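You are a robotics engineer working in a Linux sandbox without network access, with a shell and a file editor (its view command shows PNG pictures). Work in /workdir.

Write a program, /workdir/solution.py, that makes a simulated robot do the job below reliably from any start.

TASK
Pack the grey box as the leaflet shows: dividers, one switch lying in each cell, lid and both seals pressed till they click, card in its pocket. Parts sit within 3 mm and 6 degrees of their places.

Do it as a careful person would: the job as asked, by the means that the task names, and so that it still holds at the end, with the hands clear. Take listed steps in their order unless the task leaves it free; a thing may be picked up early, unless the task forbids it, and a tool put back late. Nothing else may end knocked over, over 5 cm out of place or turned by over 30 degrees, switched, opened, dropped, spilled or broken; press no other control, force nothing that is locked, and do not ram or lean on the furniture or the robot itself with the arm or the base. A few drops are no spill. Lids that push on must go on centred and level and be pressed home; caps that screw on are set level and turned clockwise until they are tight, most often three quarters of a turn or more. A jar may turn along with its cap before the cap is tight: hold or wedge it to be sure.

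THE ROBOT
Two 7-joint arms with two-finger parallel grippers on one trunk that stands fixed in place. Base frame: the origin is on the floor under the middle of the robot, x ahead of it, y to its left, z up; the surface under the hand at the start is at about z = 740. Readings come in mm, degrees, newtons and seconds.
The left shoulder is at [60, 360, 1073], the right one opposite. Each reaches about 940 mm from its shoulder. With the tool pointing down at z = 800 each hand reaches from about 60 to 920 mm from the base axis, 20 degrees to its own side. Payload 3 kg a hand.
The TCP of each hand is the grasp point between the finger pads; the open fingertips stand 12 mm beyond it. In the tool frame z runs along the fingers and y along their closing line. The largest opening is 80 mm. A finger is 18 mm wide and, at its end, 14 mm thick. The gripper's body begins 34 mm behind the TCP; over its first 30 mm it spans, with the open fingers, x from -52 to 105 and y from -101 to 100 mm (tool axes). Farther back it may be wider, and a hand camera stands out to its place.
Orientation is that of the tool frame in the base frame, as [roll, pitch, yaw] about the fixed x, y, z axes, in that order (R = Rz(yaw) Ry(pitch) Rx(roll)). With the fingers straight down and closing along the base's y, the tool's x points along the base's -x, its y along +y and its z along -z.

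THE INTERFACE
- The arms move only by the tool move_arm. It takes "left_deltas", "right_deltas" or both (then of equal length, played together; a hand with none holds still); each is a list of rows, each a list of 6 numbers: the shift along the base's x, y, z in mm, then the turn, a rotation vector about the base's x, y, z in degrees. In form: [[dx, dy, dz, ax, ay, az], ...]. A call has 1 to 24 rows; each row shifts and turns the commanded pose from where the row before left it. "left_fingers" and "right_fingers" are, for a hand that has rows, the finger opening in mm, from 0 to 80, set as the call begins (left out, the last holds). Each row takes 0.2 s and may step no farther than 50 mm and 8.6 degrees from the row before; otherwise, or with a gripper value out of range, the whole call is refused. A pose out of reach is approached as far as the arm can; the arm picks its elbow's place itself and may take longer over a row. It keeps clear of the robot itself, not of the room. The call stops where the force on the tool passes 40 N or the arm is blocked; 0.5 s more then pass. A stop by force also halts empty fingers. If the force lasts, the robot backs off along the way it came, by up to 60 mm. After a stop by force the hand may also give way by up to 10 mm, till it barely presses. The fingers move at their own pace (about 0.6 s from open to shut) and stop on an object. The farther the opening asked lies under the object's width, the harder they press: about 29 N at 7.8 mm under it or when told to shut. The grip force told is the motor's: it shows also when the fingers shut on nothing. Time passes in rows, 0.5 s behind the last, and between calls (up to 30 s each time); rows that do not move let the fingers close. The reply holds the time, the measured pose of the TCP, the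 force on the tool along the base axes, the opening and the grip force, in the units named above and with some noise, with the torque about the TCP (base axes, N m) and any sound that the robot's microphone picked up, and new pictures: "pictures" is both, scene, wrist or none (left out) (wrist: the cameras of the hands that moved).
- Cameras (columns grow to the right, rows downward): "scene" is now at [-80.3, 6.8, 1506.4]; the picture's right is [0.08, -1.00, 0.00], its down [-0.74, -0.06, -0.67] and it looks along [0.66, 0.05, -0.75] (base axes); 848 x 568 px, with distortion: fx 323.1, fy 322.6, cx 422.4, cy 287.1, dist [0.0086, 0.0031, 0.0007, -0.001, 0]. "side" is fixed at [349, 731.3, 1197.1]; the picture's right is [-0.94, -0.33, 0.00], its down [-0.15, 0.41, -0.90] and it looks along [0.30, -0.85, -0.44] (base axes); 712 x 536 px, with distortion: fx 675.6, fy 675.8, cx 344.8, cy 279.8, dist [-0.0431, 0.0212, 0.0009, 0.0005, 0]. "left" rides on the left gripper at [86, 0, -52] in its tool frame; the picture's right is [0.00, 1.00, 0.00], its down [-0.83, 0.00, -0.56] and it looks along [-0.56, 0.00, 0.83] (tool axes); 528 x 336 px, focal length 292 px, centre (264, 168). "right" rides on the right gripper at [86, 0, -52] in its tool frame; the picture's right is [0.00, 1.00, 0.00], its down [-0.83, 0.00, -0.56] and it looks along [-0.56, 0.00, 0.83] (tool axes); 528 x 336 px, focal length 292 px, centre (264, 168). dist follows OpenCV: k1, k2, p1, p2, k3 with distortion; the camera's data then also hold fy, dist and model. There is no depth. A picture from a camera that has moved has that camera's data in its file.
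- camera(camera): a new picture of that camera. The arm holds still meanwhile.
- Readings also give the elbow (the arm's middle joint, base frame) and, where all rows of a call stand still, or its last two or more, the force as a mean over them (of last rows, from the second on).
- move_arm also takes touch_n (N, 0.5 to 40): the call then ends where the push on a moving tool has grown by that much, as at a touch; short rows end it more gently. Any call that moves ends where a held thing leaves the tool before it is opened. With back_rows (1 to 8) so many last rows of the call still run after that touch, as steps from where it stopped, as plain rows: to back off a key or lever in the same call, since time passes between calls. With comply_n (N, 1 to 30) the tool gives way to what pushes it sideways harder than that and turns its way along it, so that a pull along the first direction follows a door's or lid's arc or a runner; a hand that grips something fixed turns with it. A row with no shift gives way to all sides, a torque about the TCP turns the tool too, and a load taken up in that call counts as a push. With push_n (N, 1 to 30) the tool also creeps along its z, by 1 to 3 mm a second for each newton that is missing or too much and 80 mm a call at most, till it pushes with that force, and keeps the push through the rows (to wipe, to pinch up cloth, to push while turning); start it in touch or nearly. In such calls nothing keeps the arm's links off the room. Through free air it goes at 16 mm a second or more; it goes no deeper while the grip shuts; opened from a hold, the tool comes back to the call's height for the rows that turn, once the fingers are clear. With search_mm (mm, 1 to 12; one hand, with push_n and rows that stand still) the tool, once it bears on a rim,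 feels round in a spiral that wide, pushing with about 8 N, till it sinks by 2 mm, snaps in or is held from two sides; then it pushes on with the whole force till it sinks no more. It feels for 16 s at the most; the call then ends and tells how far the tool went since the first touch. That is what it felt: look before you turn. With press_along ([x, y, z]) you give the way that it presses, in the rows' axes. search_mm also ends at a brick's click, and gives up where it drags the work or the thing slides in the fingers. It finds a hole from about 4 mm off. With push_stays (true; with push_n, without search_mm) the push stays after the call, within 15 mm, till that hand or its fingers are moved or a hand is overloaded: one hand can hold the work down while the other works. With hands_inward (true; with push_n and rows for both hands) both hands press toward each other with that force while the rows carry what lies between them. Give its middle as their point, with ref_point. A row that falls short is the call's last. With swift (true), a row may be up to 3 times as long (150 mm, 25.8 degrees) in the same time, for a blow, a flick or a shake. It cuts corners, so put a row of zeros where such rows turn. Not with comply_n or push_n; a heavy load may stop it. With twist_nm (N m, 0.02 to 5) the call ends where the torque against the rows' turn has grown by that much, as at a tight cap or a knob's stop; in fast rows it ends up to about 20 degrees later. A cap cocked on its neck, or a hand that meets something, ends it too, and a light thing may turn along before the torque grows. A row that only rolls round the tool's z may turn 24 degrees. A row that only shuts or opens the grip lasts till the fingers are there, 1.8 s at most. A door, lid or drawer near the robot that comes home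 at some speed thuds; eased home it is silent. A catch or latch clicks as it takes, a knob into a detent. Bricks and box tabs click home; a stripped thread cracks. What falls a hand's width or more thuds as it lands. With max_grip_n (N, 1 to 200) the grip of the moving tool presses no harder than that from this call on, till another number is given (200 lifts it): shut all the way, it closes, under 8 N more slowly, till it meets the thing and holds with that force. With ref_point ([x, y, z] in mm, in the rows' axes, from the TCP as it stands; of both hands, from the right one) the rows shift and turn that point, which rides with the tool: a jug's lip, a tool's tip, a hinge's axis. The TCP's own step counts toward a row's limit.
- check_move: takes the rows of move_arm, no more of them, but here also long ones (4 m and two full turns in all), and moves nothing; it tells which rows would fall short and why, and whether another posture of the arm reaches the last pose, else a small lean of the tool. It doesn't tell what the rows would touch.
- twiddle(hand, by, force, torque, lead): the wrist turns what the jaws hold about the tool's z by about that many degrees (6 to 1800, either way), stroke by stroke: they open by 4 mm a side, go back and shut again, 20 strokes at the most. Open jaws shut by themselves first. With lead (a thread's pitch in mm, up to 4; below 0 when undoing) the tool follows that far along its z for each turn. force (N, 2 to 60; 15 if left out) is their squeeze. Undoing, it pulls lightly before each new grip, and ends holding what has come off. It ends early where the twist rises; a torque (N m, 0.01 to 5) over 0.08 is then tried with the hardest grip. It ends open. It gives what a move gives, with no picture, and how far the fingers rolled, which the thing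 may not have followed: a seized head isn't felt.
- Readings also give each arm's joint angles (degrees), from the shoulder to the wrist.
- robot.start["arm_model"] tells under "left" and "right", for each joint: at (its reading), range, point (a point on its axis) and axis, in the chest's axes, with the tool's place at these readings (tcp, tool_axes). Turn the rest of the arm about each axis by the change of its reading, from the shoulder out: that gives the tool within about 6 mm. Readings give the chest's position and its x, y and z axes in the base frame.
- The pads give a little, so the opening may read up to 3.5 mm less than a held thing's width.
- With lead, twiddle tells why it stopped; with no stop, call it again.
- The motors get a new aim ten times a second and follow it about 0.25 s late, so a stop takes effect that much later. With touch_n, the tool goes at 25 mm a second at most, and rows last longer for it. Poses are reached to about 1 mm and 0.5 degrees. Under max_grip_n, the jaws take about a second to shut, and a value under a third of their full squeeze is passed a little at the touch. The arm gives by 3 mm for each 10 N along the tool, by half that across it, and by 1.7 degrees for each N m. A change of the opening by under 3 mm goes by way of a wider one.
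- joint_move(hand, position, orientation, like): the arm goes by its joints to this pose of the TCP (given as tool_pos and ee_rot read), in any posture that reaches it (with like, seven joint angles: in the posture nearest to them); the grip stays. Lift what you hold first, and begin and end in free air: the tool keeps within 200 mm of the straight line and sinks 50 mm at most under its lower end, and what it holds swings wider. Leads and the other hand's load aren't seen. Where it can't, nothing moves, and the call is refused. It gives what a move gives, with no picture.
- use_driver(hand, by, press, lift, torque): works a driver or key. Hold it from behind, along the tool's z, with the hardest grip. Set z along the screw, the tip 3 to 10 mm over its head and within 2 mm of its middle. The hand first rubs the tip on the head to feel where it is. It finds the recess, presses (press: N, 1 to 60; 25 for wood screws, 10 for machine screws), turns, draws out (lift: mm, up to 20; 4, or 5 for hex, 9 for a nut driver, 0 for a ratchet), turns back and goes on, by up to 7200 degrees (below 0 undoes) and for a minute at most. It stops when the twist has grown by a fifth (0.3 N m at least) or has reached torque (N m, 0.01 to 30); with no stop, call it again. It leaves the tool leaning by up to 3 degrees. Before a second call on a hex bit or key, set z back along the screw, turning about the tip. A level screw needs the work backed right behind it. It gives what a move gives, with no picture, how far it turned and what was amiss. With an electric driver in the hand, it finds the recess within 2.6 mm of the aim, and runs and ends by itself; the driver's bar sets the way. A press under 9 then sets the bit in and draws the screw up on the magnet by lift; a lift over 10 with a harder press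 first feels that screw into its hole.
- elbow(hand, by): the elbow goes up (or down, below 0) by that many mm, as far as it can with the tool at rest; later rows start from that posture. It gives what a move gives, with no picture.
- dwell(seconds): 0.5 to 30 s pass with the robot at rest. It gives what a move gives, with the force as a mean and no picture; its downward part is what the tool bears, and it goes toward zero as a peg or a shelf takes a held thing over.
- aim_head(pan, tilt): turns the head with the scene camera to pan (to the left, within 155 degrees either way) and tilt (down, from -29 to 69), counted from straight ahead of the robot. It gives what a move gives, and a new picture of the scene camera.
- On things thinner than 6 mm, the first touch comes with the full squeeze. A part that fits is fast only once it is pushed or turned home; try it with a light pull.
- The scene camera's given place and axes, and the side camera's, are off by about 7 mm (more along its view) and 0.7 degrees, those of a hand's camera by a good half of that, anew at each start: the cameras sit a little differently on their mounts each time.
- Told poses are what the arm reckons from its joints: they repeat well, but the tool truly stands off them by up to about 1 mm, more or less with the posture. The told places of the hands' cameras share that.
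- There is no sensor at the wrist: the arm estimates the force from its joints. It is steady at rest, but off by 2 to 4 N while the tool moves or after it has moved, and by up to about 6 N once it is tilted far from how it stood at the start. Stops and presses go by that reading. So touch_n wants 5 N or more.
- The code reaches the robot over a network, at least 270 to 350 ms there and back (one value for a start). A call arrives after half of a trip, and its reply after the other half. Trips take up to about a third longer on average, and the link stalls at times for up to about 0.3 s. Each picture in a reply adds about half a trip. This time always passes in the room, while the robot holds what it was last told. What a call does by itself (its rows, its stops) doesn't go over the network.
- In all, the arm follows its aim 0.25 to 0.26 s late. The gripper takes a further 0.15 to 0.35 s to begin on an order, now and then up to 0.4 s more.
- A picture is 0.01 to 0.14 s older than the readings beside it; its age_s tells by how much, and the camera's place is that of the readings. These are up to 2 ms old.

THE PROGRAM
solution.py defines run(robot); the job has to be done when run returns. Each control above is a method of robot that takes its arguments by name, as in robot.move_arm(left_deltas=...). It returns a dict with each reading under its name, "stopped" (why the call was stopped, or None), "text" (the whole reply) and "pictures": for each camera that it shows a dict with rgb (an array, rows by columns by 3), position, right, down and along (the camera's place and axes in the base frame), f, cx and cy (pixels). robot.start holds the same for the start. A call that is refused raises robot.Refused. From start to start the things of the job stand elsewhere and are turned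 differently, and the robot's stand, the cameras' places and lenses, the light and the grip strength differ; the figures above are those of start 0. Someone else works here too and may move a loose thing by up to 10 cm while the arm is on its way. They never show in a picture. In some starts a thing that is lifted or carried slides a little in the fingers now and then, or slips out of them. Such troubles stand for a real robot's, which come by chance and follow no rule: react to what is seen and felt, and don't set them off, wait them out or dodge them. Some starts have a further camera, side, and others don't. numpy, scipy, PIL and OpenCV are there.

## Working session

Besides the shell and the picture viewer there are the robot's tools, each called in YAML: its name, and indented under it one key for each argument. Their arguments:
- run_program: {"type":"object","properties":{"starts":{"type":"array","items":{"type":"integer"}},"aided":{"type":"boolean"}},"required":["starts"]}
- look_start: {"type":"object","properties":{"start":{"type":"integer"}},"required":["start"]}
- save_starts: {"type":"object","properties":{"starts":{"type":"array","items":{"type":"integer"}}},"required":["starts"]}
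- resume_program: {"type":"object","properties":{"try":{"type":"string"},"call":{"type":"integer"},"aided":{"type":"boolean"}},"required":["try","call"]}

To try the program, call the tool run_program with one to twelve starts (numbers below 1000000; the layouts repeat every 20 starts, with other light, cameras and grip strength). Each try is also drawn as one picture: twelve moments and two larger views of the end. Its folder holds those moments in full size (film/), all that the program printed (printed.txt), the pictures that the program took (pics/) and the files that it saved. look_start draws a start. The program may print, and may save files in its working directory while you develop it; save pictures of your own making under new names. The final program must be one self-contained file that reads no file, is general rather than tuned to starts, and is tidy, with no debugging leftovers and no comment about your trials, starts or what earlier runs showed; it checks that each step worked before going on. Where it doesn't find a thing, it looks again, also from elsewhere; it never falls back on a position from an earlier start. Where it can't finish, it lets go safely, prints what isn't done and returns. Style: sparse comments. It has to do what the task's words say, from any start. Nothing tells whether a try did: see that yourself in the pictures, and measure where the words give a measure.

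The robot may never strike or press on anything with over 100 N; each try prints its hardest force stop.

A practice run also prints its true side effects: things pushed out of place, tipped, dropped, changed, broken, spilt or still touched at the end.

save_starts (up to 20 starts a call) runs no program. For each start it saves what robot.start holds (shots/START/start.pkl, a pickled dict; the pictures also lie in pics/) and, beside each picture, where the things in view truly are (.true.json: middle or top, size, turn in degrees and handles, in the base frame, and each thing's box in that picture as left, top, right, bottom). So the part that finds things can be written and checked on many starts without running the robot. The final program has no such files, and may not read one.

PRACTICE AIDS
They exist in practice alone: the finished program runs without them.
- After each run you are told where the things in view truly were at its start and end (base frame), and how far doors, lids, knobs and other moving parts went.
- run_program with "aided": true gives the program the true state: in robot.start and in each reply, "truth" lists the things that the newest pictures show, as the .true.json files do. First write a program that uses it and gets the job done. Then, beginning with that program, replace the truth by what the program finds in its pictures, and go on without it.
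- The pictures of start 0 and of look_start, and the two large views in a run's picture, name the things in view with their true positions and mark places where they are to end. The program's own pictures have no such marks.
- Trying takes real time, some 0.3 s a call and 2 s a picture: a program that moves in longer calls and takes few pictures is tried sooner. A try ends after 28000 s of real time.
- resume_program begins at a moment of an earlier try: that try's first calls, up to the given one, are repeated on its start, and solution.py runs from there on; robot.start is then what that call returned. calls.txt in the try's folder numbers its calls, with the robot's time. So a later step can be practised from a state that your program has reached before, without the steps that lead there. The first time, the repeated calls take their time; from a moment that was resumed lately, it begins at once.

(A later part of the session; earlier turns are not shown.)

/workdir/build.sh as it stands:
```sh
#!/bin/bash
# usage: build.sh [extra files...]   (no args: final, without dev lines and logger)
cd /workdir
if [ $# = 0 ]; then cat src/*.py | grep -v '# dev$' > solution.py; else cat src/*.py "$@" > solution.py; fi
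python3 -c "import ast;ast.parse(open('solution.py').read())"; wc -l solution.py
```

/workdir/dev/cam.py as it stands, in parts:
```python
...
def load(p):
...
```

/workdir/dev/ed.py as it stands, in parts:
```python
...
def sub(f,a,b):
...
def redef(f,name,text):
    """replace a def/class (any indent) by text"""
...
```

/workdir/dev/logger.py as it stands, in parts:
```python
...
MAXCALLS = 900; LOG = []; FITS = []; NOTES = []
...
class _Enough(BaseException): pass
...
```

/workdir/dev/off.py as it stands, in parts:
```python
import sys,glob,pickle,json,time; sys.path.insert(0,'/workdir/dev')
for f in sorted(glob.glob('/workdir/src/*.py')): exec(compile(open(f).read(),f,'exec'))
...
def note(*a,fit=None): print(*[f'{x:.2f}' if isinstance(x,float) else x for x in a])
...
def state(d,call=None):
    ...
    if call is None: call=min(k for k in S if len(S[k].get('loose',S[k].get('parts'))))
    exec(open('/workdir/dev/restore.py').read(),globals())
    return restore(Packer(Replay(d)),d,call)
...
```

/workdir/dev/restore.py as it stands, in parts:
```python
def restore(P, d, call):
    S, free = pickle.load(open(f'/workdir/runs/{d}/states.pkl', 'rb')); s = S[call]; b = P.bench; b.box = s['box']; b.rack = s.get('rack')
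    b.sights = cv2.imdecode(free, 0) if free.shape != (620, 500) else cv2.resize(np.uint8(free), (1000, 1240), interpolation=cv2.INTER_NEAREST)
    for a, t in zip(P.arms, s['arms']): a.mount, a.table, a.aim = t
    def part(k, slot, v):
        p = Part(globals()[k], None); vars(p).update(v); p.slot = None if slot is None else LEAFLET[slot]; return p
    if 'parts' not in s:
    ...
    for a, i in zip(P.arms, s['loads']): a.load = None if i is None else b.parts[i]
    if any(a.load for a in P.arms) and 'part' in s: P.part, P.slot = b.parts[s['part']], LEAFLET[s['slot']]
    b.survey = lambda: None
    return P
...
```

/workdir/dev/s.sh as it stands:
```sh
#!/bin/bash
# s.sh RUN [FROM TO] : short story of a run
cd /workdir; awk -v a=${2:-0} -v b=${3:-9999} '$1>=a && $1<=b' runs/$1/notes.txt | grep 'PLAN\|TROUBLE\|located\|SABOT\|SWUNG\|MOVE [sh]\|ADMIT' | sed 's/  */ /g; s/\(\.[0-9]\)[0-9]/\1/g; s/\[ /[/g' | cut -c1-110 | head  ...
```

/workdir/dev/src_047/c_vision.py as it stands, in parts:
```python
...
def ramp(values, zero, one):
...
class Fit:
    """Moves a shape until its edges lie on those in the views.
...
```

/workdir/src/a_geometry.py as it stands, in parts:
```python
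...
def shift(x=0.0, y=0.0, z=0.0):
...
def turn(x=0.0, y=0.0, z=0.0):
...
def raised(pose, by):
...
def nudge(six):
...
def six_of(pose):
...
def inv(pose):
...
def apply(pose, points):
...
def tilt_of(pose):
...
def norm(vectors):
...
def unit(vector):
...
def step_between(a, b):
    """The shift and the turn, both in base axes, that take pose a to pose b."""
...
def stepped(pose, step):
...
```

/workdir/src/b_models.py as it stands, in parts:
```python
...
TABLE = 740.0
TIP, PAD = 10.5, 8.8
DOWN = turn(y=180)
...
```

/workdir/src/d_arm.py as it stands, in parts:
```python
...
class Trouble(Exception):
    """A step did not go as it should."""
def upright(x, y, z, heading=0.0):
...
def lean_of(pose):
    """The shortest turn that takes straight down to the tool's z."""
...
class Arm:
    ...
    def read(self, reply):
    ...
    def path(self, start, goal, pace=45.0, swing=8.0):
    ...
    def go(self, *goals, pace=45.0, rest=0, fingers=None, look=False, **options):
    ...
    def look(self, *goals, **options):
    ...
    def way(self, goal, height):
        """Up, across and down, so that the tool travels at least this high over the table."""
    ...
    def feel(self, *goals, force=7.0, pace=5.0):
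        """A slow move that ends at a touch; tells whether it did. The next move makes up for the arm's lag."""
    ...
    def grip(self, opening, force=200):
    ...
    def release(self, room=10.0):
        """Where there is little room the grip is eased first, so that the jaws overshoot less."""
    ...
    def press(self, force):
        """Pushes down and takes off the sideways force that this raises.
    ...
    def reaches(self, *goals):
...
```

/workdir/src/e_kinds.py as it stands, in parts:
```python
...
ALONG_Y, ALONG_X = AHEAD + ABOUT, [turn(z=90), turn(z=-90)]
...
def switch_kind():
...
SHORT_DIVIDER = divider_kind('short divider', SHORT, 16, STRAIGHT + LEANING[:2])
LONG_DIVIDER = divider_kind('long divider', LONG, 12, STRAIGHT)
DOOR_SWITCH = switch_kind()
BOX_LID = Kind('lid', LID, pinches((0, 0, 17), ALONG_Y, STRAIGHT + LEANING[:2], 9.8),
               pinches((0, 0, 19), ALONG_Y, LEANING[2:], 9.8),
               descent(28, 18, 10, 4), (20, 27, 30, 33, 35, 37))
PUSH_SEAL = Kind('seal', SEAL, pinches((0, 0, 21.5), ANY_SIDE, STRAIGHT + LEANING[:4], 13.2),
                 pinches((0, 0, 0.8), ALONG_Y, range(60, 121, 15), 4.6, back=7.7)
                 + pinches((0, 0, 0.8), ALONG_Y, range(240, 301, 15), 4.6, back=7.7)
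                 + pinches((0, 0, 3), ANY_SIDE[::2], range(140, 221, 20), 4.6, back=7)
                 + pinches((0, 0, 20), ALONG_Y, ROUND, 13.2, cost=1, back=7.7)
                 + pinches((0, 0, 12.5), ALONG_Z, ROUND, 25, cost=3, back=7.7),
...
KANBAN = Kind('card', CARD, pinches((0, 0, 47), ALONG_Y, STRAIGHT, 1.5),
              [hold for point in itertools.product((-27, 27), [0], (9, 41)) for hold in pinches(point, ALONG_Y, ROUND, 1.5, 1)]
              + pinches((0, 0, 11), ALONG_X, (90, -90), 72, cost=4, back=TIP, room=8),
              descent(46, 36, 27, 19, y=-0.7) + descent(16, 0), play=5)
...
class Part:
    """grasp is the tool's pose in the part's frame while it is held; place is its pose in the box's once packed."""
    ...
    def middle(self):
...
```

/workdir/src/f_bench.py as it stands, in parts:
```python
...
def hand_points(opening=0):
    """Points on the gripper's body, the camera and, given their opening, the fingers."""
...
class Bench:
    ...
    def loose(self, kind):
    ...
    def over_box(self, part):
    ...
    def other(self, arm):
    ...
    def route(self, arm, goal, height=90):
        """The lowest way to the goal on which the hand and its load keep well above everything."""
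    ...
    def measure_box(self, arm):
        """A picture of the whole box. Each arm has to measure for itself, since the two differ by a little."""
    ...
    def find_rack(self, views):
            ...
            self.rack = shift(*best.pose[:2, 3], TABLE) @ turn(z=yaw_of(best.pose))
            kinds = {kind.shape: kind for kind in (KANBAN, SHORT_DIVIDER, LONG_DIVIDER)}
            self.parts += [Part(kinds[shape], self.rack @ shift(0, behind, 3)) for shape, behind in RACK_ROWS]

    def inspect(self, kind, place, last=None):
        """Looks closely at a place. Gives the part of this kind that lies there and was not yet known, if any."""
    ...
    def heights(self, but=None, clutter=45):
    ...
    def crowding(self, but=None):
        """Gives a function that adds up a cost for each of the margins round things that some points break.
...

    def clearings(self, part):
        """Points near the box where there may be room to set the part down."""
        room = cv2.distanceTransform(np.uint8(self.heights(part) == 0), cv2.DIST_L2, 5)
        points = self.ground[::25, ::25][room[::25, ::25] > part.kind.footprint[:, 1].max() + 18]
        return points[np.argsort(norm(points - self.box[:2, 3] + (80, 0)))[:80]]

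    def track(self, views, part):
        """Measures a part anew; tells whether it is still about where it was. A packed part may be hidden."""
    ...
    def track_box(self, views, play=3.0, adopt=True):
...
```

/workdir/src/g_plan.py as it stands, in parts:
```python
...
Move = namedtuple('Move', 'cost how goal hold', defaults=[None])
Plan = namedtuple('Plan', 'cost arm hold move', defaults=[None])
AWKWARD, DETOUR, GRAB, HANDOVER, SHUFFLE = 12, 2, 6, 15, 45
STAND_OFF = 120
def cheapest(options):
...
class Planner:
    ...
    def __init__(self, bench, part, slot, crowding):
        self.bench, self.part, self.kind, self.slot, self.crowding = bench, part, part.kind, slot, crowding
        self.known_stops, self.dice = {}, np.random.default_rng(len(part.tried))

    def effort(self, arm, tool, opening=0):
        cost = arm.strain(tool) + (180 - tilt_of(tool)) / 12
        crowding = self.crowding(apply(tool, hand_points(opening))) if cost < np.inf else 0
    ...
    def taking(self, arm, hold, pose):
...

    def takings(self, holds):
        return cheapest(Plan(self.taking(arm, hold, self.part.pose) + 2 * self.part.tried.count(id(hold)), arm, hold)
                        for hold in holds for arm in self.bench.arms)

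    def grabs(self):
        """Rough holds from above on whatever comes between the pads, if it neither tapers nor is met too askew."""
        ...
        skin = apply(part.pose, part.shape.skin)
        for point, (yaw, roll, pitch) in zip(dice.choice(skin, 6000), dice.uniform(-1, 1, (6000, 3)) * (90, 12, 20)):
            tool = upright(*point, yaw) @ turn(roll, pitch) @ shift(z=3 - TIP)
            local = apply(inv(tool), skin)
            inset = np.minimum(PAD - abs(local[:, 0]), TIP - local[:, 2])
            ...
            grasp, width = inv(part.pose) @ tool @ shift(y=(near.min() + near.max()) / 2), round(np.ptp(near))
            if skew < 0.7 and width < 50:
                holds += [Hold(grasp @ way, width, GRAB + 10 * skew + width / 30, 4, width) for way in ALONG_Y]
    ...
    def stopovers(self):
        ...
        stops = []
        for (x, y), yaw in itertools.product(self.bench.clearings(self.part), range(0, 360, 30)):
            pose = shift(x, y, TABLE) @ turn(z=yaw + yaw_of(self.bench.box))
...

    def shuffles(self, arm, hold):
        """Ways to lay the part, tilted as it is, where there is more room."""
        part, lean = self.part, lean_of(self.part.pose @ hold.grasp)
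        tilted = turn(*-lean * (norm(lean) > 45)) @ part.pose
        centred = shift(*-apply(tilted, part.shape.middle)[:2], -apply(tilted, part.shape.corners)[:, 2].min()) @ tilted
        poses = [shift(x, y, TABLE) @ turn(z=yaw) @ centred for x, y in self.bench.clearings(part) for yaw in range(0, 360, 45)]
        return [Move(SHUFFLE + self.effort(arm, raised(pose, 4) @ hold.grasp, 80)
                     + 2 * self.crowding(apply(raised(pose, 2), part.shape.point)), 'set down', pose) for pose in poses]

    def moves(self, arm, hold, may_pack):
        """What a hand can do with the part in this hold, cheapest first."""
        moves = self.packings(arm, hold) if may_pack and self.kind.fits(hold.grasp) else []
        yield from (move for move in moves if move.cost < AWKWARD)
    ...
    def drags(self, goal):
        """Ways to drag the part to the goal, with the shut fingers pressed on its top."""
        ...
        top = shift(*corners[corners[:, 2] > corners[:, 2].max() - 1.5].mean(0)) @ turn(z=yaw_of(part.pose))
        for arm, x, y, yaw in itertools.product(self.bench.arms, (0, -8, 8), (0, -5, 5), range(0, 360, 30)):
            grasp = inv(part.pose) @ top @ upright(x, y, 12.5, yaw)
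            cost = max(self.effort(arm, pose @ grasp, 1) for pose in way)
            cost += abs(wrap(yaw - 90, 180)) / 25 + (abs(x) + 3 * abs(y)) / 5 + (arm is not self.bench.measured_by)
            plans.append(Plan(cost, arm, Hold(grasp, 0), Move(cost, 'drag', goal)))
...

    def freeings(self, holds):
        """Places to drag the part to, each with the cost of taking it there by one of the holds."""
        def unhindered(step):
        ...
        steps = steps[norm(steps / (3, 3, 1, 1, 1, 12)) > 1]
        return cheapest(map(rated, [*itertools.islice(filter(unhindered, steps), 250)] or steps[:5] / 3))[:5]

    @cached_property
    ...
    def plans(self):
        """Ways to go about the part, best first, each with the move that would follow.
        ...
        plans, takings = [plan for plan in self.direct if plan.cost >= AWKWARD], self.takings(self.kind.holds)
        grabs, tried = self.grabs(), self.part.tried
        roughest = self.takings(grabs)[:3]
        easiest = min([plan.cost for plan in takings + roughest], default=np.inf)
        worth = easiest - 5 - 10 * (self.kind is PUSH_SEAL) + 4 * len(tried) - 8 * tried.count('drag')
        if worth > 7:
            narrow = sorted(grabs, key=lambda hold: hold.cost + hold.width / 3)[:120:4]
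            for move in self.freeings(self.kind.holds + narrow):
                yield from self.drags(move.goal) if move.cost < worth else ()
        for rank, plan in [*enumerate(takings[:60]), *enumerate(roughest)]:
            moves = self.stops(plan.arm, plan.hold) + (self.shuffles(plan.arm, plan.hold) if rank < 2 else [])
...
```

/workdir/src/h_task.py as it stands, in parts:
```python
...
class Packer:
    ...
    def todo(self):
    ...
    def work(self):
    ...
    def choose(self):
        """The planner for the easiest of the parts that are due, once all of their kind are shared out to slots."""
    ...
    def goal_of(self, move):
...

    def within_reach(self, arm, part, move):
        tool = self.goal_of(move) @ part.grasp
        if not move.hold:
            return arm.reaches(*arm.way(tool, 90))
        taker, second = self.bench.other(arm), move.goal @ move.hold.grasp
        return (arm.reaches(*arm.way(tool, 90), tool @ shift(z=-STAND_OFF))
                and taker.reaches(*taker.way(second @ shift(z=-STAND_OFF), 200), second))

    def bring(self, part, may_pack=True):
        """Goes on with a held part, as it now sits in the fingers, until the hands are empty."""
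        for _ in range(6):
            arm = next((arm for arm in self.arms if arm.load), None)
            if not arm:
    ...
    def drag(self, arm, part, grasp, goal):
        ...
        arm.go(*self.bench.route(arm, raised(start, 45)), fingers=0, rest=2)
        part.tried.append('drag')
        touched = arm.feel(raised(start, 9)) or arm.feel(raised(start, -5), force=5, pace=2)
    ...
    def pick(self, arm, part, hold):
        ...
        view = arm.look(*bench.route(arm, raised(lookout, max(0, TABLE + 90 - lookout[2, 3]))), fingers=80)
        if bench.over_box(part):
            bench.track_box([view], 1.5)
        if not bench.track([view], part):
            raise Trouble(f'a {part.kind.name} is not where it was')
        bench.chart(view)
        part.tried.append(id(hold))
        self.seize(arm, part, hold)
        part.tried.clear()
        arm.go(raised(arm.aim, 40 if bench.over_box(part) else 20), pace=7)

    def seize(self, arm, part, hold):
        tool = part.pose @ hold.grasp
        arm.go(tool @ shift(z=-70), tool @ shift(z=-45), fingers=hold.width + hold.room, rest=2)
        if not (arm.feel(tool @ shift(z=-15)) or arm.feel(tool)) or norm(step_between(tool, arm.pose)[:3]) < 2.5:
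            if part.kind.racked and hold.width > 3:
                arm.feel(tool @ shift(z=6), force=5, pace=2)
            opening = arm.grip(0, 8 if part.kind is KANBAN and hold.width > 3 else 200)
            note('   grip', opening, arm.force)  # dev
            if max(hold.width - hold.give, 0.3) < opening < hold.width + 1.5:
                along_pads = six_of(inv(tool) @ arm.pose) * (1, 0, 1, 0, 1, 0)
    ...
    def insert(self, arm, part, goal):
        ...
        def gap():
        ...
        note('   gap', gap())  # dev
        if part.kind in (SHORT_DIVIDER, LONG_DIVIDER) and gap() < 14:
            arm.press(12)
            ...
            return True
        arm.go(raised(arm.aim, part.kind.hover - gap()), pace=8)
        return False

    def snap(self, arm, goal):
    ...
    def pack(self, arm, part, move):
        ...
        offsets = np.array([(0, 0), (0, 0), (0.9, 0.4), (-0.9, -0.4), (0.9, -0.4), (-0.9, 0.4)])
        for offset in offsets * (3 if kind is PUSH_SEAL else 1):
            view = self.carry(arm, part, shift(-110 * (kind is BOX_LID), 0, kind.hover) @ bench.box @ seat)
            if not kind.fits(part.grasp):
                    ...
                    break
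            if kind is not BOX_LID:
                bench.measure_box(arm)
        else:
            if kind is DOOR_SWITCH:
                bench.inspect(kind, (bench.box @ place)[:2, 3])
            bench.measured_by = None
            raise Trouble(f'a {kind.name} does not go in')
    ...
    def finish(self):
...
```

```bash
cd /workdir/dev; cat > /tmp/e.py <<'EOF'
import sys; sys.path.insert(0,'/workdir/dev')
from ed import *
sub('h_task.py', '''        arm.go(raised(arm.aim, 40 if bench.over_box(part) else 20), pace=7)
''', '''        if bench.over_box(part):
            self.draw_out(arm, 40)
        else:
            arm.go(raised(arm.aim, 20), pace=7)

    def draw_out(self, arm, height):
        """Lifts a part out of the box. If the box comes along, it is set down again and the part worked loose."""
        start = arm.aim
        for twist in (6, 9, 12):
            if not self.bench.box_hangs(arm.look(raised(start, height), pace=7), height):
                return
            arm.feel(start)
            arm.press(15)
            for angle in (twist, -2 * twist, twist):
                arm.go(stepped(arm.aim, np.array([0, 0, 0, 0, 0, angle])), rest=2)
        arm.release(4)
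        arm.go(arm.aim @ shift(z=-70), pace=20)
        raise Trouble('a part is wedged in the box')
''')
sub('h_task.py', '''        arm.go(raised(arm.aim, part.kind.hover - gap()), pace=8)
        return False
''', '''        self.draw_out(arm, part.kind.hover - gap())
        if part.kind in DIVIDERS:
            raise Trouble('a divider may have swung in the fingers, where the camera sees only its edge')
        return False
''')
sub('h_task.py', "if part.kind in (SHORT_DIVIDER, LONG_DIVIDER) and gap() < 14:", "if part.kind in DIVIDERS and gap() < 14:")
sub('e_kinds.py', "DOOR_SWITCH = switch_kind()", "DIVIDERS = SHORT_DIVIDER, LONG_DIVIDER\nDOOR_SWITCH = switch_kind()")
sub('f_bench.py', "for kind in (KANBAN, SHORT_DIVIDER, LONG_DIVIDER)}", "for kind in (KANBAN, *DIVIDERS)}")
s=open('/workdir/src/f_bench.py').read()
open('/workdir/src/f_bench.py','w').write(s+'''
    def box_hangs(self, view, height):
        """Whether the box is gone from the table and shows about this much higher."""
        if self.track_box([view], adopt=False):
            return False
        shell, blinds = self.shell()
        fits = [Fit([view], shell, raised(self.box, height * share), (3, 3, 4, 6, 6, 2), blinds) for share in (0.5, 0.75, 1)]
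        note('HANGS', [round(f.support, 2) for f in fits])  # dev
        return any(fit.support > 0.5 and fit.pose[2, 3] > self.box[2, 3] + 8 for fit in fits)
''')
redef('h_task.py', 'within_reach', '''
    def within_reach(self, arm, part, move):
        """For a handover the part is brought there first, since the other arm's way depends on this one."""
        tool = self.goal_of(move) @ part.grasp
        if not arm.reaches(*arm.way(tool, 90), tool @ shift(z=-STAND_OFF if move.hold else 0)):
            return False
        if not move.hold:
            return True
        arm.go(*self.bench.route(arm, tool), pace=30)
        taker, second = self.bench.other(arm), move.goal @ move.hold.grasp
        return taker.reaches(*taker.way(second @ shift(z=-STAND_OFF), 200), second)
''')
sub('g_plan.py', "skew < 0.7 and width < 50", "skew < 0.7 and width < 75")
redef('f_bench.py', 'clearings', '''
    def clearings(self, part):
        """Points near the box where the part might be set down, each with the room around it."""
        room = cv2.distanceTransform(np.uint8(self.heights(part) == 0), cv2.DIST_L2, 5)
        points = np.dstack([self.ground, room])[::25, ::25][room[::25, ::25] > part.kind.footprint[:, 1].max() + 18]
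        return points[np.argsort(norm(points[:, :2] - self.box[:2, 3] + (80, 0)))[:80]]
''')
sub('g_plan.py', "for (x, y), yaw in itertools.product(self.bench.clearings", "for (x, y, _), yaw in itertools.product(self.bench.clearings")
redef('g_plan.py', 'shuffles', '''
    def shuffles(self, arm, hold):
        """Ways to lay the part, tilted as it is, where it has room to tip over."""
        part, lean, moves = self.part, lean_of(self.part.pose @ hold.grasp), []
        tilted = turn(*-lean * (norm(lean) > 45)) @ part.pose
        centred = shift(*-apply(tilted, part.shape.middle)[:2], -apply(tilted, part.shape.corners)[:, 2].min()) @ tilted
        for (x, y, room), yaw in itertools.product(self.bench.clearings(part), range(0, 360, 45)):
            pose = shift(x, y, TABLE) @ turn(z=yaw) @ centred
            cost = self.effort(arm, raised(pose, 4) @ hold.grasp, 80) + 2 * self.crowding(apply(raised(pose, 2), part.shape.point))
            moves.append(Move(SHUFFLE + cost + 4 * ramp(room, 80, 20), 'set down', pose))
        return moves
''')
EOF
python3 /tmp/e.py; cat > k2.py <<'EOF'
from off import *
for a in sys.argv[1:]:
    d,c=a.split(':'); c=int(c); P=state(d,c); t=time.process_time(); pl=P.choose(); L=inv(P.bench.box)@pl.part.pose
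    print(a,pl.kind.name,six_of(L).round())
    for p in itertools.islice(pl.plans(),2): print('  ',p.move.how,round(p.cost,1),p.arm.side,p.hold.width,p.hold.room,round(p.hold.cost,1),lean_of(pl.part.pose@p.hold.grasp).round(),pl.crowding(apply(pl.part.pose@p.hold.grasp,hand_points(p.hold.width+p.hold.room))),(step_between(pl.part.pose,p.move.goal) if p.move.how=='drag' else six_of(p.move.goal)).round(),round(time.process_time()-t,1))
EOF
python3 k2.py 048_start36:153 048_start36:180 047_start19:166 047_start19:118 047_start14:202; cat > /tmp/t.py <<'EOF'
exec(open('/workdir/dev/off.py').read())
P=state('047_start14',640); b=P.bench
part=Part(KANBAN,b.box@nudge(np.array([33.9,-84.7,-0.6,-27.1,0.2,-0.3]))); b.parts=[p for p in b.parts if p.kind is not KANBAN]+[part]
pl=P.choose()
for p in itertools.islice(pl.plans(),2): print('  ',p.move.how,round(p.cost,1),p.arm.side,p.hold.width,p.hold.room,round(p.hold.cost,1),six_of(p.hold.grasp))
P=state('048_start36',242); b=P.bench
part=Part(DOOR_SWITCH,b.box@nudge(np.array([-63.6,-12.8,8.6,25.4,8.9,32.3]))); b.parts+=[part]
pl=P.choose()
for p in itertools.islice(pl.plans(),2): print('  ',p.move.how,round(p.cost,1),p.arm.side,step_between(part.pose,p.move.goal))
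EOF
python3 /tmp/t.py
```

```text
048_start36:153 switch [-68. -24.  30.  87. -31.  62.]
   set down 54.6 right 21 4 6.8 [-3.  4.  0.] 0.0 [ 520. -380.  766.  -73.  -81. -112.] 3.6
   set down 54.6 right 22 4 6.8 [1. 5. 0.] 0.0 [ 520. -380.  766.  -73.  -81. -112.] 3.6
048_start36:180 switch [-59. -10.  25.  64. -14.  49.]
   drag 2.2 right 0 10.0 0.0 [ 0. -0.  0.] 0.0 [-15.  -0.   0.  -0.  -0.  52.] 4.1
   drag 2.3 left 0 10.0 0.0 [-0.  0.  0.] 0.0 [-15.  -0.   0.  -0.  -0.  52.] 4.1
047_start19:166 switch [-19.  29.  19.  -4.  53.   4.]
   set down 54.6 right 25 4 6.8 [-0. -2. -0.] 0.31117797874950764 [ 572. -412.  755.   33.   47.  -68.] 3.5
   set down 54.7 right 25 4 7.1 [ 1. -2.  0.] 0.0 [ 572. -412.  755.   33.   47.  -68.] 3.5
047_start19:118 switch [ 62.  34.  26.  -1. 179.  -0.]
   set down 56.4 right 7.4 10.0 1 [-1.  0.  0.] 8.0 [ 500. -420.  762.  112.  140.   -1.] 3.5
   set down 56.4 right 7.4 6 5 [-1.  0.  0.] 4.0 [ 500. -420.  762.  112.  140.   -1.] 3.5
047_start14:202 switch [  6. -25.   8.  23.  -4. -21.]
   drag 57.5 left 0 10.0 0.0 [-0. -0. -0.] 55.52307864863178 [ 7. 11.  0.  0. -0. 21.] 4.8
   drag 57.5 right 0 10.0 0.0 [0. 0. 0.] 55.52307864863178 [ 7. 11.  0.  0. -0. 21.] 4.8
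   drag 1.9 right 0 10.0 0.0 [  -0.03   -5.69   61.13 -112.1   112.16   26.9 ]
   drag 1.9 left 0 10.0 0.0 [  -0.03   -5.69   61.13 -112.25 -112.19  -27.17]
   drag 57.6 right [ -6.36   8.85   0.    -0.    -0.   -21.75]
   drag 57.6 left [ -6.36   8.85   0.    -0.    -0.   -21.75]
```

```bash
cd /workdir/dev; cat > /tmp/e.py <<'EOF'
import sys; sys.path.insert(0,'/workdir/dev')
from ed import *
sub('g_plan.py', '''        for point, (yaw, roll, pitch) in zip(dice.choice(skin, 6000), dice.uniform(-1, 1, (6000, 3)) * (90, 12, 20)):
            tool = upright(*point, yaw) @ turn(roll, pitch) @ shift(z=3 - TIP)
''', '''        for point, (yaw, roll, pitch, x) in zip(dice.choice(skin, 10000), dice.uniform(-1, 1, (10000, 4)) * (90, 12, 28, 5)):
            tool = upright(*point, yaw) @ turn(roll, pitch) @ shift(x, 0, 3 - TIP)
''')
sub('g_plan.py', "moves.append(Move(SHUFFLE + cost + 4 * ramp(room, 80, 20), 'set down', pose))", "cost += 4 * ramp(room, 80, 20) + norm((x, y) - part.middle[:2]) / 200\n            moves.append(Move(SHUFFLE + cost, 'set down', pose))")
sub('g_plan.py', '''(0, -8, 8), (0, -5, 5), range(0, 360, 30)):
            grasp = inv(part.pose) @ top @ upright(x, y, 12.5, yaw)''', '''(0, -5, 5), (0, -10, 10), range(0, 360, 30)):
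            grasp = inv(part.pose) @ top @ upright(0, 0, 12.5, yaw) @ shift(x, y)''')
sub('g_plan.py', "(abs(x) + 3 * abs(y)) / 5", "(3 * abs(x) + abs(y)) / 5")
sub('g_plan.py', '''    def freeings(self, holds):
        """Places to drag the part to, each with the cost of taking it there by one of the holds."""''', '''    def freeings(self, holds, worth):
        """Drags to where it would cost less than worth to take the part by one of the holds."""''')
sub('g_plan.py', '''        return cheapest(map(rated, [*itertools.islice(filter(unhindered, steps), 250)] or steps[:5] / 3))[:5]
''', '''        moves = cheapest(map(rated, [*itertools.islice(filter(unhindered, steps), 250)] or steps[:10] / 3))
        return cheapest(plan._replace(cost=move.cost + plan.cost / 2) for move in moves[:10] + moves[10:60:5]
                        if move.cost < worth for plan in self.drags(move.goal))
''')
sub('g_plan.py', '''            for move in self.freeings(self.kind.holds + narrow):
                yield from self.drags(move.goal) if move.cost < worth else ()
''', '''            yield from self.freeings(self.kind.holds + narrow, worth)[:20]
''')
EOF
python3 /tmp/e.py; python3 k2.py 048_start36:180 047_start14:202;  python3 /tmp/t.py
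```

```text
048_start36:180 switch [-59. -10.  25.  64. -14.  49.]
   drag 9.8 right 0 10.0 0.0 [ 0. -0.  0.] 0.0 [-13.   1.   0.   0.   0.   9.] 9.4
   drag 9.8 left 0 10.0 0.0 [-0.  0.  0.] 0.0 [-13.   1.   0.   0.   0.   9.] 9.4
047_start14:202 switch [  6. -25.   8.  23.  -4. -21.]
   drag 15.7 left 0 10.0 0.0 [-0.  0.  0.] 14.0 [-6. -4.  0.  0. -0. -3.] 8.9
   drag 15.7 left 0 10.0 0.0 [ 0. -0.  0.] 14.0 [-6. -4.  0.  0. -0. -3.] 8.9
   set down 59.8 right 74 4 8.9 [   1.02   -8.78   31.3  -106.09  103.44   48.32]
   set down 59.8 right 74 4 8.9 [   1.02   -8.78   31.3   -98.55 -101.08  -31.76]
   drag 20.4 right [ -3.33   4.57   0.     0.     0.   -22.43]
   drag 20.4 right [ -3.33   4.57   0.     0.     0.   -22.43]
```

```bash
cd /workdir/dev; cat x9.py; cat > x11.py <<'EOF'
CANDS=[('048_start36',149),('048_start37',47),('048_start35',59),('047_start14',636),('047_start19',163)]
STOP_AFTER=1
def experiment(P):
    n=len(P.todo()); real=Packer.todo
    P.bench.measured_by=None
    def adv(self,_a=Packer.advance):
        if len(self.todo())<=n-STOP_AFTER and not any(self.bench.over_box(p) or tilt_of(p.pose)>5 for p in self.bench.parts if not p.slot): raise _Enough()
        _a(self)
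    Packer.advance=adv
    try: P.work()
    except Trouble as t: print('STOPPED',t)
    P.finish()
EOF
cat > x12.py <<'EOF'
def _run(robot):
    for d,c in CANDS:
        o=pickle.load(open(f'/workdir/runs/{d}/log.pkl','rb'))[0][c][2]
        if abs(o['time_s']-robot.start['time_s'])<0.5: return experiment(restore(Packer(robot),d,c))
    print('no candidate')
EOF
cd ..; ./build.sh dev/logger.py dev/x11.py dev/restore.py dev/x12.py
```

```text
RESUME = ('044_start1', 23)
def experiment(P):
    LEAFLET[5:] = []
    try:
        P.bring(P.part); P.part = None
    except Trouble as t: note('TROUBLE', t)
    P.work(); P.finish()
1922 solution.py
```

resume_program:
  try: "048_start36"
  call: 149
  aided: true

```text
start 36: the program ran to its end; ended at 635 s after 99 calls; force stops 0; side effects: none; picture: runs/050_start36/film.png
truly, at the start (base frame, mm): grey returnable box middle [664.0, -96.0, 760.0], turned -90.0 degrees; short divider middle [519.0, -198.0, 759.0], turned -90.0 degrees; short divider middle [485.0, -198.0, 759.0], turned -90.0 degrees; long divider middle [553.0, -198.0, 759.0], turned -90.0 degrees; finished switch middle [838.0, 236.0, 751.0], turned 6.0 degrees; finished switch middle [785.0, -27.0, 751.0], turned 59.0 degrees; finished switch middle [662.0, 189.0, 751.0], turned -81.0 degrees; finished switch middle [678.0, 90.0, 751.0], turned -24.0 degrees; finished switch middle [744.0, 163.0, 751.0], turned 89.0 degrees; finished switch middle [758.0, 80.0, 751.0], turned -16.0 degrees; pink kanban card middle [450.0, -198.0, 768.0], turned -90.0 degrees; yellow box lid middle [514.0, 53.0, 753.0], turned -91.0 degrees; red push seal middle [798.0, -129.0, 752.0], turned -67.0 degrees; red push seal middle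 [577.0, -94.0, 752.0], turned 120.0 degrees; long cream post middle [532.0, 360.0, 787.0], turned -90.0 degrees; small yellow bin middle [538.0, 278.0, 761.0], turned 3.0 degrees
truly, at the end (base frame, mm): grey returnable box middle [664.0, -95.0, 760.0], turned -90.0 degrees; short divider middle [670.0, -63.0, 760.0], turned -180.0 degrees; short divider middle [670.0, -127.0, 760.0], turned -180.0 degrees; long divider middle [669.0, -95.0, 760.0], turned -90.0 degrees; finished switch middle [838.0, 236.0, 751.0], turned 6.0 degrees; finished switch middle [698.0, -159.0, 755.0], turned -89.0 degrees; finished switch middle [697.0, -30.0, 755.0], turned -90.0 degrees; finished switch middle [642.0, -30.0, 755.0], turned -89.0 degrees; finished switch middle [624.0, 179.0, 751.0], turned -119.0 degrees; finished switch middle [697.0, -94.0, 755.0], turned -90.0 degrees; pink kanban card middle [450.0, -198.0, 768.0], turned -90.0 degrees; yellow box lid middle [514.0, 53.0, 753.0], turned -91.0 degrees; red push seal middle [798.0, -129.0, 752.0], turned -67.0 degrees; red push seal middle [577.0, -94.0, 752.0], turned 120.0 degrees; leaflet middle [954.0, -64.0, 873.0], turned -98.0 degrees; first cover tip middle [690.0, -578.0, 758.0], slid to 0.0 (shut 0.0, open 4.0)
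truly, parts that move: first cover tip slides from 0 (shut) to 4 (open) mm: 0 at the start, 0 to 0 on the way, 0 at the end
50 a switch does not go in
cpu 34 s, calls 100
```

resume_program:
  try: "048_start37"
  call: 47
  aided: true

```text
start 37: the program ran to its end; ended at 764 s after 230 calls; force stops 0; side effects: none; picture: runs/051_start37/film.png
truly, at the start (base frame, mm): grey returnable box middle [664.0, -46.0, 760.0], turned -90.0 degrees; short divider middle [519.0, -148.0, 759.0], turned -90.0 degrees; short divider middle [485.0, -148.0, 759.0], turned -90.0 degrees; long divider middle [553.0, -148.0, 759.0], turned -90.0 degrees; finished switch middle [615.0, 223.0, 751.0], turned 94.0 degrees; finished switch middle [795.0, -91.0, 751.0], turned -154.0 degrees; finished switch middle [680.0, 192.0, 751.0], turned 0.0 degrees; finished switch middle [661.0, 116.0, 751.0], turned -157.0 degrees; finished switch middle [799.0, 227.0, 751.0], turned 172.0 degrees; finished switch middle [796.0, 79.0, 751.0], turned 21.0 degrees; pink kanban card middle [450.0, -148.0, 768.0], turned -90.0 degrees; yellow box lid middle [504.0, 122.0, 753.0], turned -87.0 degrees; red push seal middle [682.0, -266.0, 752.0], turned -42.0 degrees; red push seal middle [461.0, -47.0, 752.0], turned -99.0 degrees; small yellow bin middle [538.0, 328.0, 761.0], turned 3.0 degrees; steel pipe clip middle [460.0, 328.0, 753.0], turned -97.0 degrees
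truly, at the end (base frame, mm): grey returnable box middle [671.0, -155.0, 773.0], turned 34.0 degrees; short divider middle [642.0, -168.0, 775.0], turned -56.0 degrees; short divider middle [775.0, -197.0, 771.0], turned -28.0 degrees; long divider middle [552.0, -147.0, 759.0], turned -90.0 degrees; finished switch middle [615.0, 223.0, 751.0], turned 94.0 degrees; finished switch middle [795.0, -91.0, 751.0], turned -154.0 degrees; finished switch middle [680.0, 192.0, 751.0], turned 0.0 degrees; finished switch middle [661.0, 116.0, 751.0], turned -157.0 degrees; finished switch middle [799.0, 227.0, 751.0], turned 172.0 degrees; finished switch middle [796.0, 79.0, 751.0], turned 21.0 degrees; pink kanban card middle [449.0, -151.0, 768.0], turned -90.0 degrees; yellow box lid middle [504.0, 122.0, 753.0], turned -87.0 degrees; red push seal middle [682.0, -266.0, 752.0], turned -42.0 degrees; red push seal middle [461.0, -47.0, 752.0], turned -99.0 degrees; green sign middle [456.0, 560.0, 766.0], turned -90.0 degrees; short blue post middle [532.0, 472.0, 775.0], turned -90.0 degrees
truly, parts that move: first cover tip slides from 0 (shut) to 4 (open) mm: 0 at the start, 0 to 0 on the way, 0 at the end
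34 a part is wedged in the box; 68 a part is wedged in the box; 102 a part is wedged in the box; 136 a part is wedged in the box; 172 the fingers missed a short divider; 190 the box was not found; 200 the box was not found; 210 the box was not found; 220 the box was not found; 230 the box was not found
cpu 129 s, calls 231
```

```bash
cd /workdir; dev/s.sh 050_start36 0 999 16; dev/s.sh 051_start37 0 999 14; grep HANGS runs/051_start37/notes.txt
```

```text
0 PLAN switch pack 4.7 left [743.6 162.3 89.2] [-64.3 -28.2 0. ] hold 7.4 0.0 0.0
50 located switch 1.0 0.8 [-61.3 -19.8 3.7 0.5 1.9 45.9]
50 TROUBLE a switch does not go in
52 MOVE set down 7.2 left [625. 180. 740. -0. -0. -120.2]
61 located switch 1 0.9 [-274.3 -45.7 -0.1 -0.5 0.5 -28.7]
61 PLAN switch drag 10.9 right [649.3 -33.7 -44.2] [640.2 -25.0 -16.3] hold 0 90.0 0.0
71 located switch 1 0.8 [-67.9 -27.2 3.6 -0.2 1.7 64.5]
71 PLAN switch drag 4.0 right [642.0 -27.0 -25.6] [638.4 -23.7 -4.1] hold 0 90.0 0.0
80 located switch 1 0.9 [-70.5 -30.0 3.8 -1.0 1.5 83.8]
80 PLAN switch pack 6.5 left [639.4 -24.2 -6.3] [-64.3 -28.2 0. ] hold 7.4 0.0 0.0
99 ADMIT switch [-1.4 0.7 -0.2 -0.0 0.0 1.2]
3 located short divider 1.3 0.9 [41.0 -8.2 11.4 -84.7 45.5 -51.4]
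3 PLAN short divider hand over 38.0 right [662.2 -85.8 -112.9] [514.8 -10.8 4.3] hold 32 -180.0 6.0
34 TROUBLE a part is wedged in the box
37 located short divider 1 0.8 [41.1 -7.9 10.3 -83.6 45.8 -51.3]
37 PLAN short divider hand over 37.9 right [662.5 -85.4 -113.9] [514.8 -10.8 4.3] hold 32 -180.0 5.0
68 TROUBLE a part is wedged in the box
71 located short divider 1 0.9 [41.1 -8.0 9.7 -82.8 46.1 -50.6]
71 PLAN short divider hand over 37.8 right [663.7 -85.2 -113.9] [514.8 -10.8 4.3] hold 32 -180.0 4.0
102 TROUBLE a part is wedged in the box
105 located short divider 1 0.9 [41.1 -8.0 9.0 -82.3 46.1 -50.6]
105 PLAN short divider hand over 37.8 right [664.7 -83.8 -114.1] [514.8 -10.8 4.3] hold 32 -180.0 3.0
136 TROUBLE a part is wedged in the box
139 located short divider 1 0.8 [41.0 -8.0 7.3 -80.8 47.6 -48.5]
139 PLAN short divider hand over 37.6 right [665.3 -82.8 -113.3] [514.8 -10.8 4.3] hold 32 -180.0 1.0
11 HANGS [0.39, 0.68, 0.59]
18 HANGS [0.4, 0.7, 0.62]
25 HANGS [0.68, 0.73, 0.62]
45 HANGS [0.39, 0.38, 0.54]
52 HANGS [0.39, 0.74, 0.59]
59 HANGS [0.56, 0.63, 0.62]
79 HANGS [0.29, 0.51, 0.32]
86 HANGS [0.27, 0.74, 0.42]
93 HANGS [0.57, 0.5, 0.62]
113 HANGS [0.31, 0.49, 0.78]
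120 HANGS [0.45, 0.52, 0.39]
127 HANGS [0.3, 0.83, 0.5]
147 HANGS [0.37, 0.4, 0.79]
154 HANGS [0.41, 0.7, 0.56]
161 HANGS [0.4, 0.42, 0.38]
```

```bash
cd /workdir/dev; cat > /tmp/e.py <<'EOF'
import sys; sys.path.insert(0,'/workdir/dev')
from ed import *
redef('f_bench.py','box_hangs','')
redef('h_task.py', 'draw_out', '''
    def draw_out(self, arm, height):
        """Lifts a part out of the box. If the box comes along, it is set down again."""
        start = arm.aim
        if self.bench.track_box([arm.look(raised(start, height), pace=7)], 4, adopt=False):
            return
        arm.feel(start)
        with suppress(Trouble):
            self.unwedge(arm, arm.load)
        arm.release(4)
        arm.go(arm.aim @ shift(z=-70), pace=20)
        raise Trouble('a part is wedged in the box')

    def unwedge(self, arm, part):
        """While the other hand holds the box by a lug, turns the part the way that makes it narrower across the box."""
        box, helper = self.bench.box, self.bench.other(arm)
        end = np.sign(box[1, 0]) * helper.sign
        tool = min((box @ shift(110 * end, 0, 31) @ turn(y=30 * end) @ way @ DOWN for way in ALONG_Y), key=helper.strain)
        way = helper.way(tool @ shift(z=-70), 150)
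        if helper.reaches(*way, tool):
            helper.go(*way, fingers=42)
            if not helper.feel(tool) and helper.grip(0) > 20:
                corners = sorted(apply(part.pose, part.shape.corners), key=lambda corner: corner @ box[:3, 1])
                axis = unit(np.cross(box[:3, 1], corners[-1] - corners[0]))
                arm.go(stepped(arm.aim, np.r_[0, 0, 8, 12 * axis]), pace=1)
            helper.grip(42)
            helper.go(way[-1], pace=20)
''')
sub('h_task.py', "part.tried.append(id(hold))", "part.tried.append((arm, id(hold)))")
sub('h_task.py', "part.tried.append('drag')", "part.tried.append((arm, 'drag'))")
redef('g_plan.py', 'takings', '''
    def takings(self, holds):
        return cheapest(Plan(self.taking(arm, hold, self.part.pose) + 2 * (self.tried[arm] + self.tried[id(hold)]), arm, hold)
                        for hold in holds for arm in self.bench.arms)
''')
sub('g_plan.py', "        self.known_stops, self.dice = {}, np.random.default_rng(len(part.tried))\n", '''        self.known_stops, self.dice = {}, np.random.default_rng(len(part.tried))
        self.tried = Counter(itertools.chain(*part.tried))
        self.tried.subtract(dict.fromkeys(bench.arms, min(self.tried[arm] for arm in bench.arms)))
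''')
sub('g_plan.py', "        grabs, tried = self.grabs(), self.part.tried\n", "        grabs = self.grabs()\n")
sub('g_plan.py', "4 * len(tried) - 8 * tried.count('drag')", "4 * len(self.part.tried) - 8 * self.tried['drag']")
EOF
python3 /tmp/e.py; sed -i "s/    if any(a.load for a in P.arms) and 'part' in s: P.part, P.slot = b.parts\[s\['part'\]\], LEAFLET\[s\['slot'\]\]/    if s.get('part') is not None: P.part, P.slot = b.parts[s['part']], LEAFLET[s['slot']]/" restore.py; cd ..; ./build.sh dev/logger.py dev/x11.py dev/restore.py dev/x12.py
```

```text
1928 solution.py
```

resume_program:
  try: "048_start37"
  call: 47
  aided: true

```text
start 37: the program ran to its end; ended at 380 s after 89 calls; force stops 0; side effects: none; picture: runs/052_start37/film.png
truly, at the start (base frame, mm): grey returnable box middle [664.0, -46.0, 760.0], turned -90.0 degrees; short divider middle [519.0, -148.0, 759.0], turned -90.0 degrees; short divider middle [485.0, -148.0, 759.0], turned -90.0 degrees; long divider middle [553.0, -148.0, 759.0], turned -90.0 degrees; finished switch middle [615.0, 223.0, 751.0], turned 94.0 degrees; finished switch middle [795.0, -91.0, 751.0], turned -154.0 degrees; finished switch middle [680.0, 192.0, 751.0], turned 0.0 degrees; finished switch middle [661.0, 116.0, 751.0], turned -157.0 degrees; finished switch middle [799.0, 227.0, 751.0], turned 172.0 degrees; finished switch middle [796.0, 79.0, 751.0], turned 21.0 degrees; pink kanban card middle [450.0, -148.0, 768.0], turned -90.0 degrees; yellow box lid middle [504.0, 122.0, 753.0], turned -87.0 degrees; red push seal middle [682.0, -266.0, 752.0], turned -42.0 degrees; red push seal middle [461.0, -47.0, 752.0], turned -99.0 degrees; small yellow bin middle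 [538.0, 328.0, 761.0], turned 3.0 degrees; steel pipe clip middle [460.0, 328.0, 753.0], turned -97.0 degrees
truly, at the end (base frame, mm): grey returnable box middle [664.0, -46.0, 760.0], turned -90.0 degrees; short divider middle [671.0, -14.0, 760.0], turned 179.0 degrees; short divider middle [670.0, -78.0, 760.0], turned 180.0 degrees; long divider middle [553.0, -148.0, 759.0], turned -90.0 degrees; finished switch middle [615.0, 223.0, 751.0], turned 94.0 degrees; finished switch middle [795.0, -91.0, 751.0], turned -154.0 degrees; finished switch middle [680.0, 192.0, 751.0], turned 0.0 degrees; finished switch middle [661.0, 116.0, 751.0], turned -157.0 degrees; finished switch middle [799.0, 227.0, 751.0], turned 172.0 degrees; finished switch middle [796.0, 79.0, 751.0], turned 21.0 degrees; pink kanban card middle [450.0, -148.0, 768.0], turned -90.0 degrees; yellow box lid middle [516.0, 150.0, 753.0], turned -87.0 degrees; red push seal middle [682.0, -266.0, 752.0], turned -42.0 degrees; red push seal middle [461.0, -47.0, 752.0], turned -99.0 degrees; green sign middle [456.0, 560.0, 766.0], turned -90.0 degrees; short blue post middle [532.0, 472.0, 775.0], turned -90.0 degrees
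13 a part slipped out of the fingers; 51 the left arm fell short
cpu 49 s, calls 90
```

resume_program:
  try: "048_start36"
  call: 149
  aided: true

```text
start 36: the program ran to its end; ended at 743 s after 153 calls; force stops 0; side effects: none; picture: runs/053_start36/film.png
truly, at the start (base frame, mm): grey returnable box middle [664.0, -96.0, 760.0], turned -90.0 degrees; short divider middle [519.0, -198.0, 759.0], turned -90.0 degrees; short divider middle [485.0, -198.0, 759.0], turned -90.0 degrees; long divider middle [553.0, -198.0, 759.0], turned -90.0 degrees; finished switch middle [838.0, 236.0, 751.0], turned 6.0 degrees; finished switch middle [785.0, -27.0, 751.0], turned 59.0 degrees; finished switch middle [662.0, 189.0, 751.0], turned -81.0 degrees; finished switch middle [678.0, 90.0, 751.0], turned -24.0 degrees; finished switch middle [744.0, 163.0, 751.0], turned 89.0 degrees; finished switch middle [758.0, 80.0, 751.0], turned -16.0 degrees; pink kanban card middle [450.0, -198.0, 768.0], turned -90.0 degrees; yellow box lid middle [514.0, 53.0, 753.0], turned -91.0 degrees; red push seal middle [798.0, -129.0, 752.0], turned -67.0 degrees; red push seal middle [577.0, -94.0, 752.0], turned 120.0 degrees; long cream post middle [532.0, 360.0, 787.0], turned -90.0 degrees; small yellow bin middle [538.0, 278.0, 761.0], turned 3.0 degrees
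truly, at the end (base frame, mm): grey returnable box middle [664.0, -95.0, 760.0], turned -90.0 degrees; short divider middle [670.0, -63.0, 760.0], turned -180.0 degrees; short divider middle [670.0, -127.0, 760.0], turned -180.0 degrees; long divider middle [670.0, -95.0, 760.0], turned -90.0 degrees; finished switch middle [838.0, 236.0, 751.0], turned 6.0 degrees; finished switch middle [698.0, -159.0, 755.0], turned -89.0 degrees; finished switch middle [697.0, -30.0, 755.0], turned -90.0 degrees; finished switch middle [641.0, -31.0, 755.0], turned -90.0 degrees; finished switch middle [626.0, 179.0, 751.0], turned -60.0 degrees; finished switch middle [697.0, -94.0, 755.0], turned -90.0 degrees; pink kanban card middle [450.0, -198.0, 768.0], turned -90.0 degrees; yellow box lid middle [514.0, 53.0, 753.0], turned -91.0 degrees; red push seal middle [798.0, -129.0, 752.0], turned -67.0 degrees; red push seal middle [577.0, -94.0, 752.0], turned 120.0 degrees; short blue post middle [532.0, 598.0, 775.0], turned -90.0 degrees; green sign middle [456.0, 510.0, 766.0], turned -90.0 degrees
truly, parts that move: first cover tip slides from 0 (shut) to 4 (open) mm: 0 at the start, 0 to 0 on the way, 0 at the end
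123 a switch does not go in
cpu 39 s, calls 154
```

```bash
cd /workdir; dev/s.sh 052_start37 0 999 20; dev/s.sh 053_start36 0 999 14
```

```text
3 located short divider 1.3 0.9 [43.1 -3.9 24.3 61.5 96.0 62.6]
3 PLAN short divider set down 59.6 right [666.5 -87.8 -108.4] [759.9 -198.5 -60.0] hold 34 -169.0 2.0
12 MOVE set down 48.3 right [759.9 -198.6 760.1 -95.3 60.8 -60.0]
13 TROUBLE a part slipped out of the fingers
16 located short divider 1.4 0.9 [156.7 59.9 0.9 13.1 -119.9 -121.0]
16 PLAN short divider drag 31.8 right [730.2 -201.3 -60.0] [725.7 -205.3 -68.7] hold 0 90.0 0.0
26 located short divider 1 0.8 [158.0 59.1 0.7 -88.6 -7.2 7.6]
26 PLAN short divider hand over 70.3 right [728.0 -204.3 -62.8] [516.1 -10.5 6.3] hold 32 -180.0 1.0
37 MOVE hand over 27.1 right [513.5 -11.0 889.0 -44.8 -13.1 2.6 ]
51 TROUBLE the left arm fell short
52 MOVE set down 6.4 left [525. -20. 740. 0. 0. 179.5]
64 located short divider 1 0.9 [-24.2 -146.8 0.1 -0.7 0.6 -90.1]
64 PLAN short divider pack 2.1 right [523.3 -20.8 -0.5] [32.1 0. 90. ] hold 3 0.0 0.0
89 ADMIT short divider [-0.0 0.2 -0.0 -0.0 -0. 0.0]
0 PLAN switch pack 4.7 left [743.6 162.3 89.2] [-64.3 -28.2 0. ] hold 7.4 0.0 0.0
17 SWUNG 0.7 148 [-0.7 0.0 0.3 0.2 5.3 -0.0]
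35 SWUNG 0.7 155 [-0.5 0.0 -0.2 -0.0 6.4 0.1]
42 MOVE set down 7.0 left [625. 55. 740. 0. 0. -60.1]
48 PLAN switch pack 2.4 left [624.5 54.1 -59.4 ] [-64.3 -28.2 0. ] hold 7.4 0.0 0.0
68 SWUNG 0.7 152 [-2.5 -0.1 0.0 -0.3 21.5 0.2]
69 MOVE set down 7.5 left [625. 55. 740. 0. 0. -60.1]
75 PLAN switch pack 2.4 left [625.3 55.5 -59.4] [-64.3 -28.2 0. ] hold 7.4 0.0 0.0
114 SWUNG 0.7 155 [-0.4 -0.0 1.1 0.0 5.3 0.0]
123 located switch 1.0 0.8 [-66.9 -15.0 3.8 0.4 1.3 37.1]
123 TROUBLE a switch does not go in
125 MOVE set down 7.7 left [625. 180. 740. 0. 0. -60.1]
126 SWUNG 0.7 154 [-0.5 -0.2 0.1 -0.1 6.0 0.0]
134 located switch 1 0.9 [-274.4 -44.7 -0.1 -0.8 0.3 30.6]
```

```bash
cd /workdir/dev; cat > /tmp/e.py <<'EOF'
import sys; sys.path.insert(0,'/workdir/dev')
from ed import *
sub('h_task.py', '''        for offset in offsets * (3 if kind is PUSH_SEAL else 1):
''', '''        for attempt, offset in enumerate(offsets * (3 if kind is PUSH_SEAL else 1)):
''')
sub('h_task.py', '''            if kind is not BOX_LID:
                bench.measure_box(arm)
        else:
            if kind is DOOR_SWITCH:
                bench.inspect(kind, (bench.box @ place)[:2, 3])
''', '''            if kind is DOOR_SWITCH and not attempt and bench.inspect(kind, (bench.box @ place)[:2, 3]):
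                raise Trouble('a stray switch is in the way')
            if kind is not BOX_LID:
                bench.measure_box(arm)
        else:
''')
EOF
python3 /tmp/e.py; python3 - <<'EOF'
s=open('/workdir/dev/restore.py').read()
s=s.replace("s = S[call]; b = P.bench;","s = S[call]; b = P.bench\n    if f'\\n{call} TROUBLE a part slipped' in open(f'/workdir/runs/{d}/notes.txt').read(): s = {**S[call - 1], 'arms': s['arms']}; slipped = True\n    else: slipped = False\n   ")
s=s.replace("    b.survey = lambda","    for a in P.arms:\n        if slipped and a.load: a.load.pose = a.aim @ inv(a.load.grasp); a.load = None\n    b.survey = lambda")
open('/workdir/dev/restore.py','w').write(s)
EOF
cat > p1.py <<'EOF'
SEED = 2; NEAR = 70; MAXCALLS = 1300
DROPS = {'switch': 3, 'seal': 1, 'card': 1, 'lid': 1, 'short divider': 1, 'long divider': 1}
CHANCE = {'switch': .4, 'short divider': .3, 'long divider': .35, 'lid': .5, 'seal': .5, 'card': .7}
EOF
cd ..; ./build.sh dev/logger.py dev/sab.py dev/p1.py
```

```text
1920 solution.py
```

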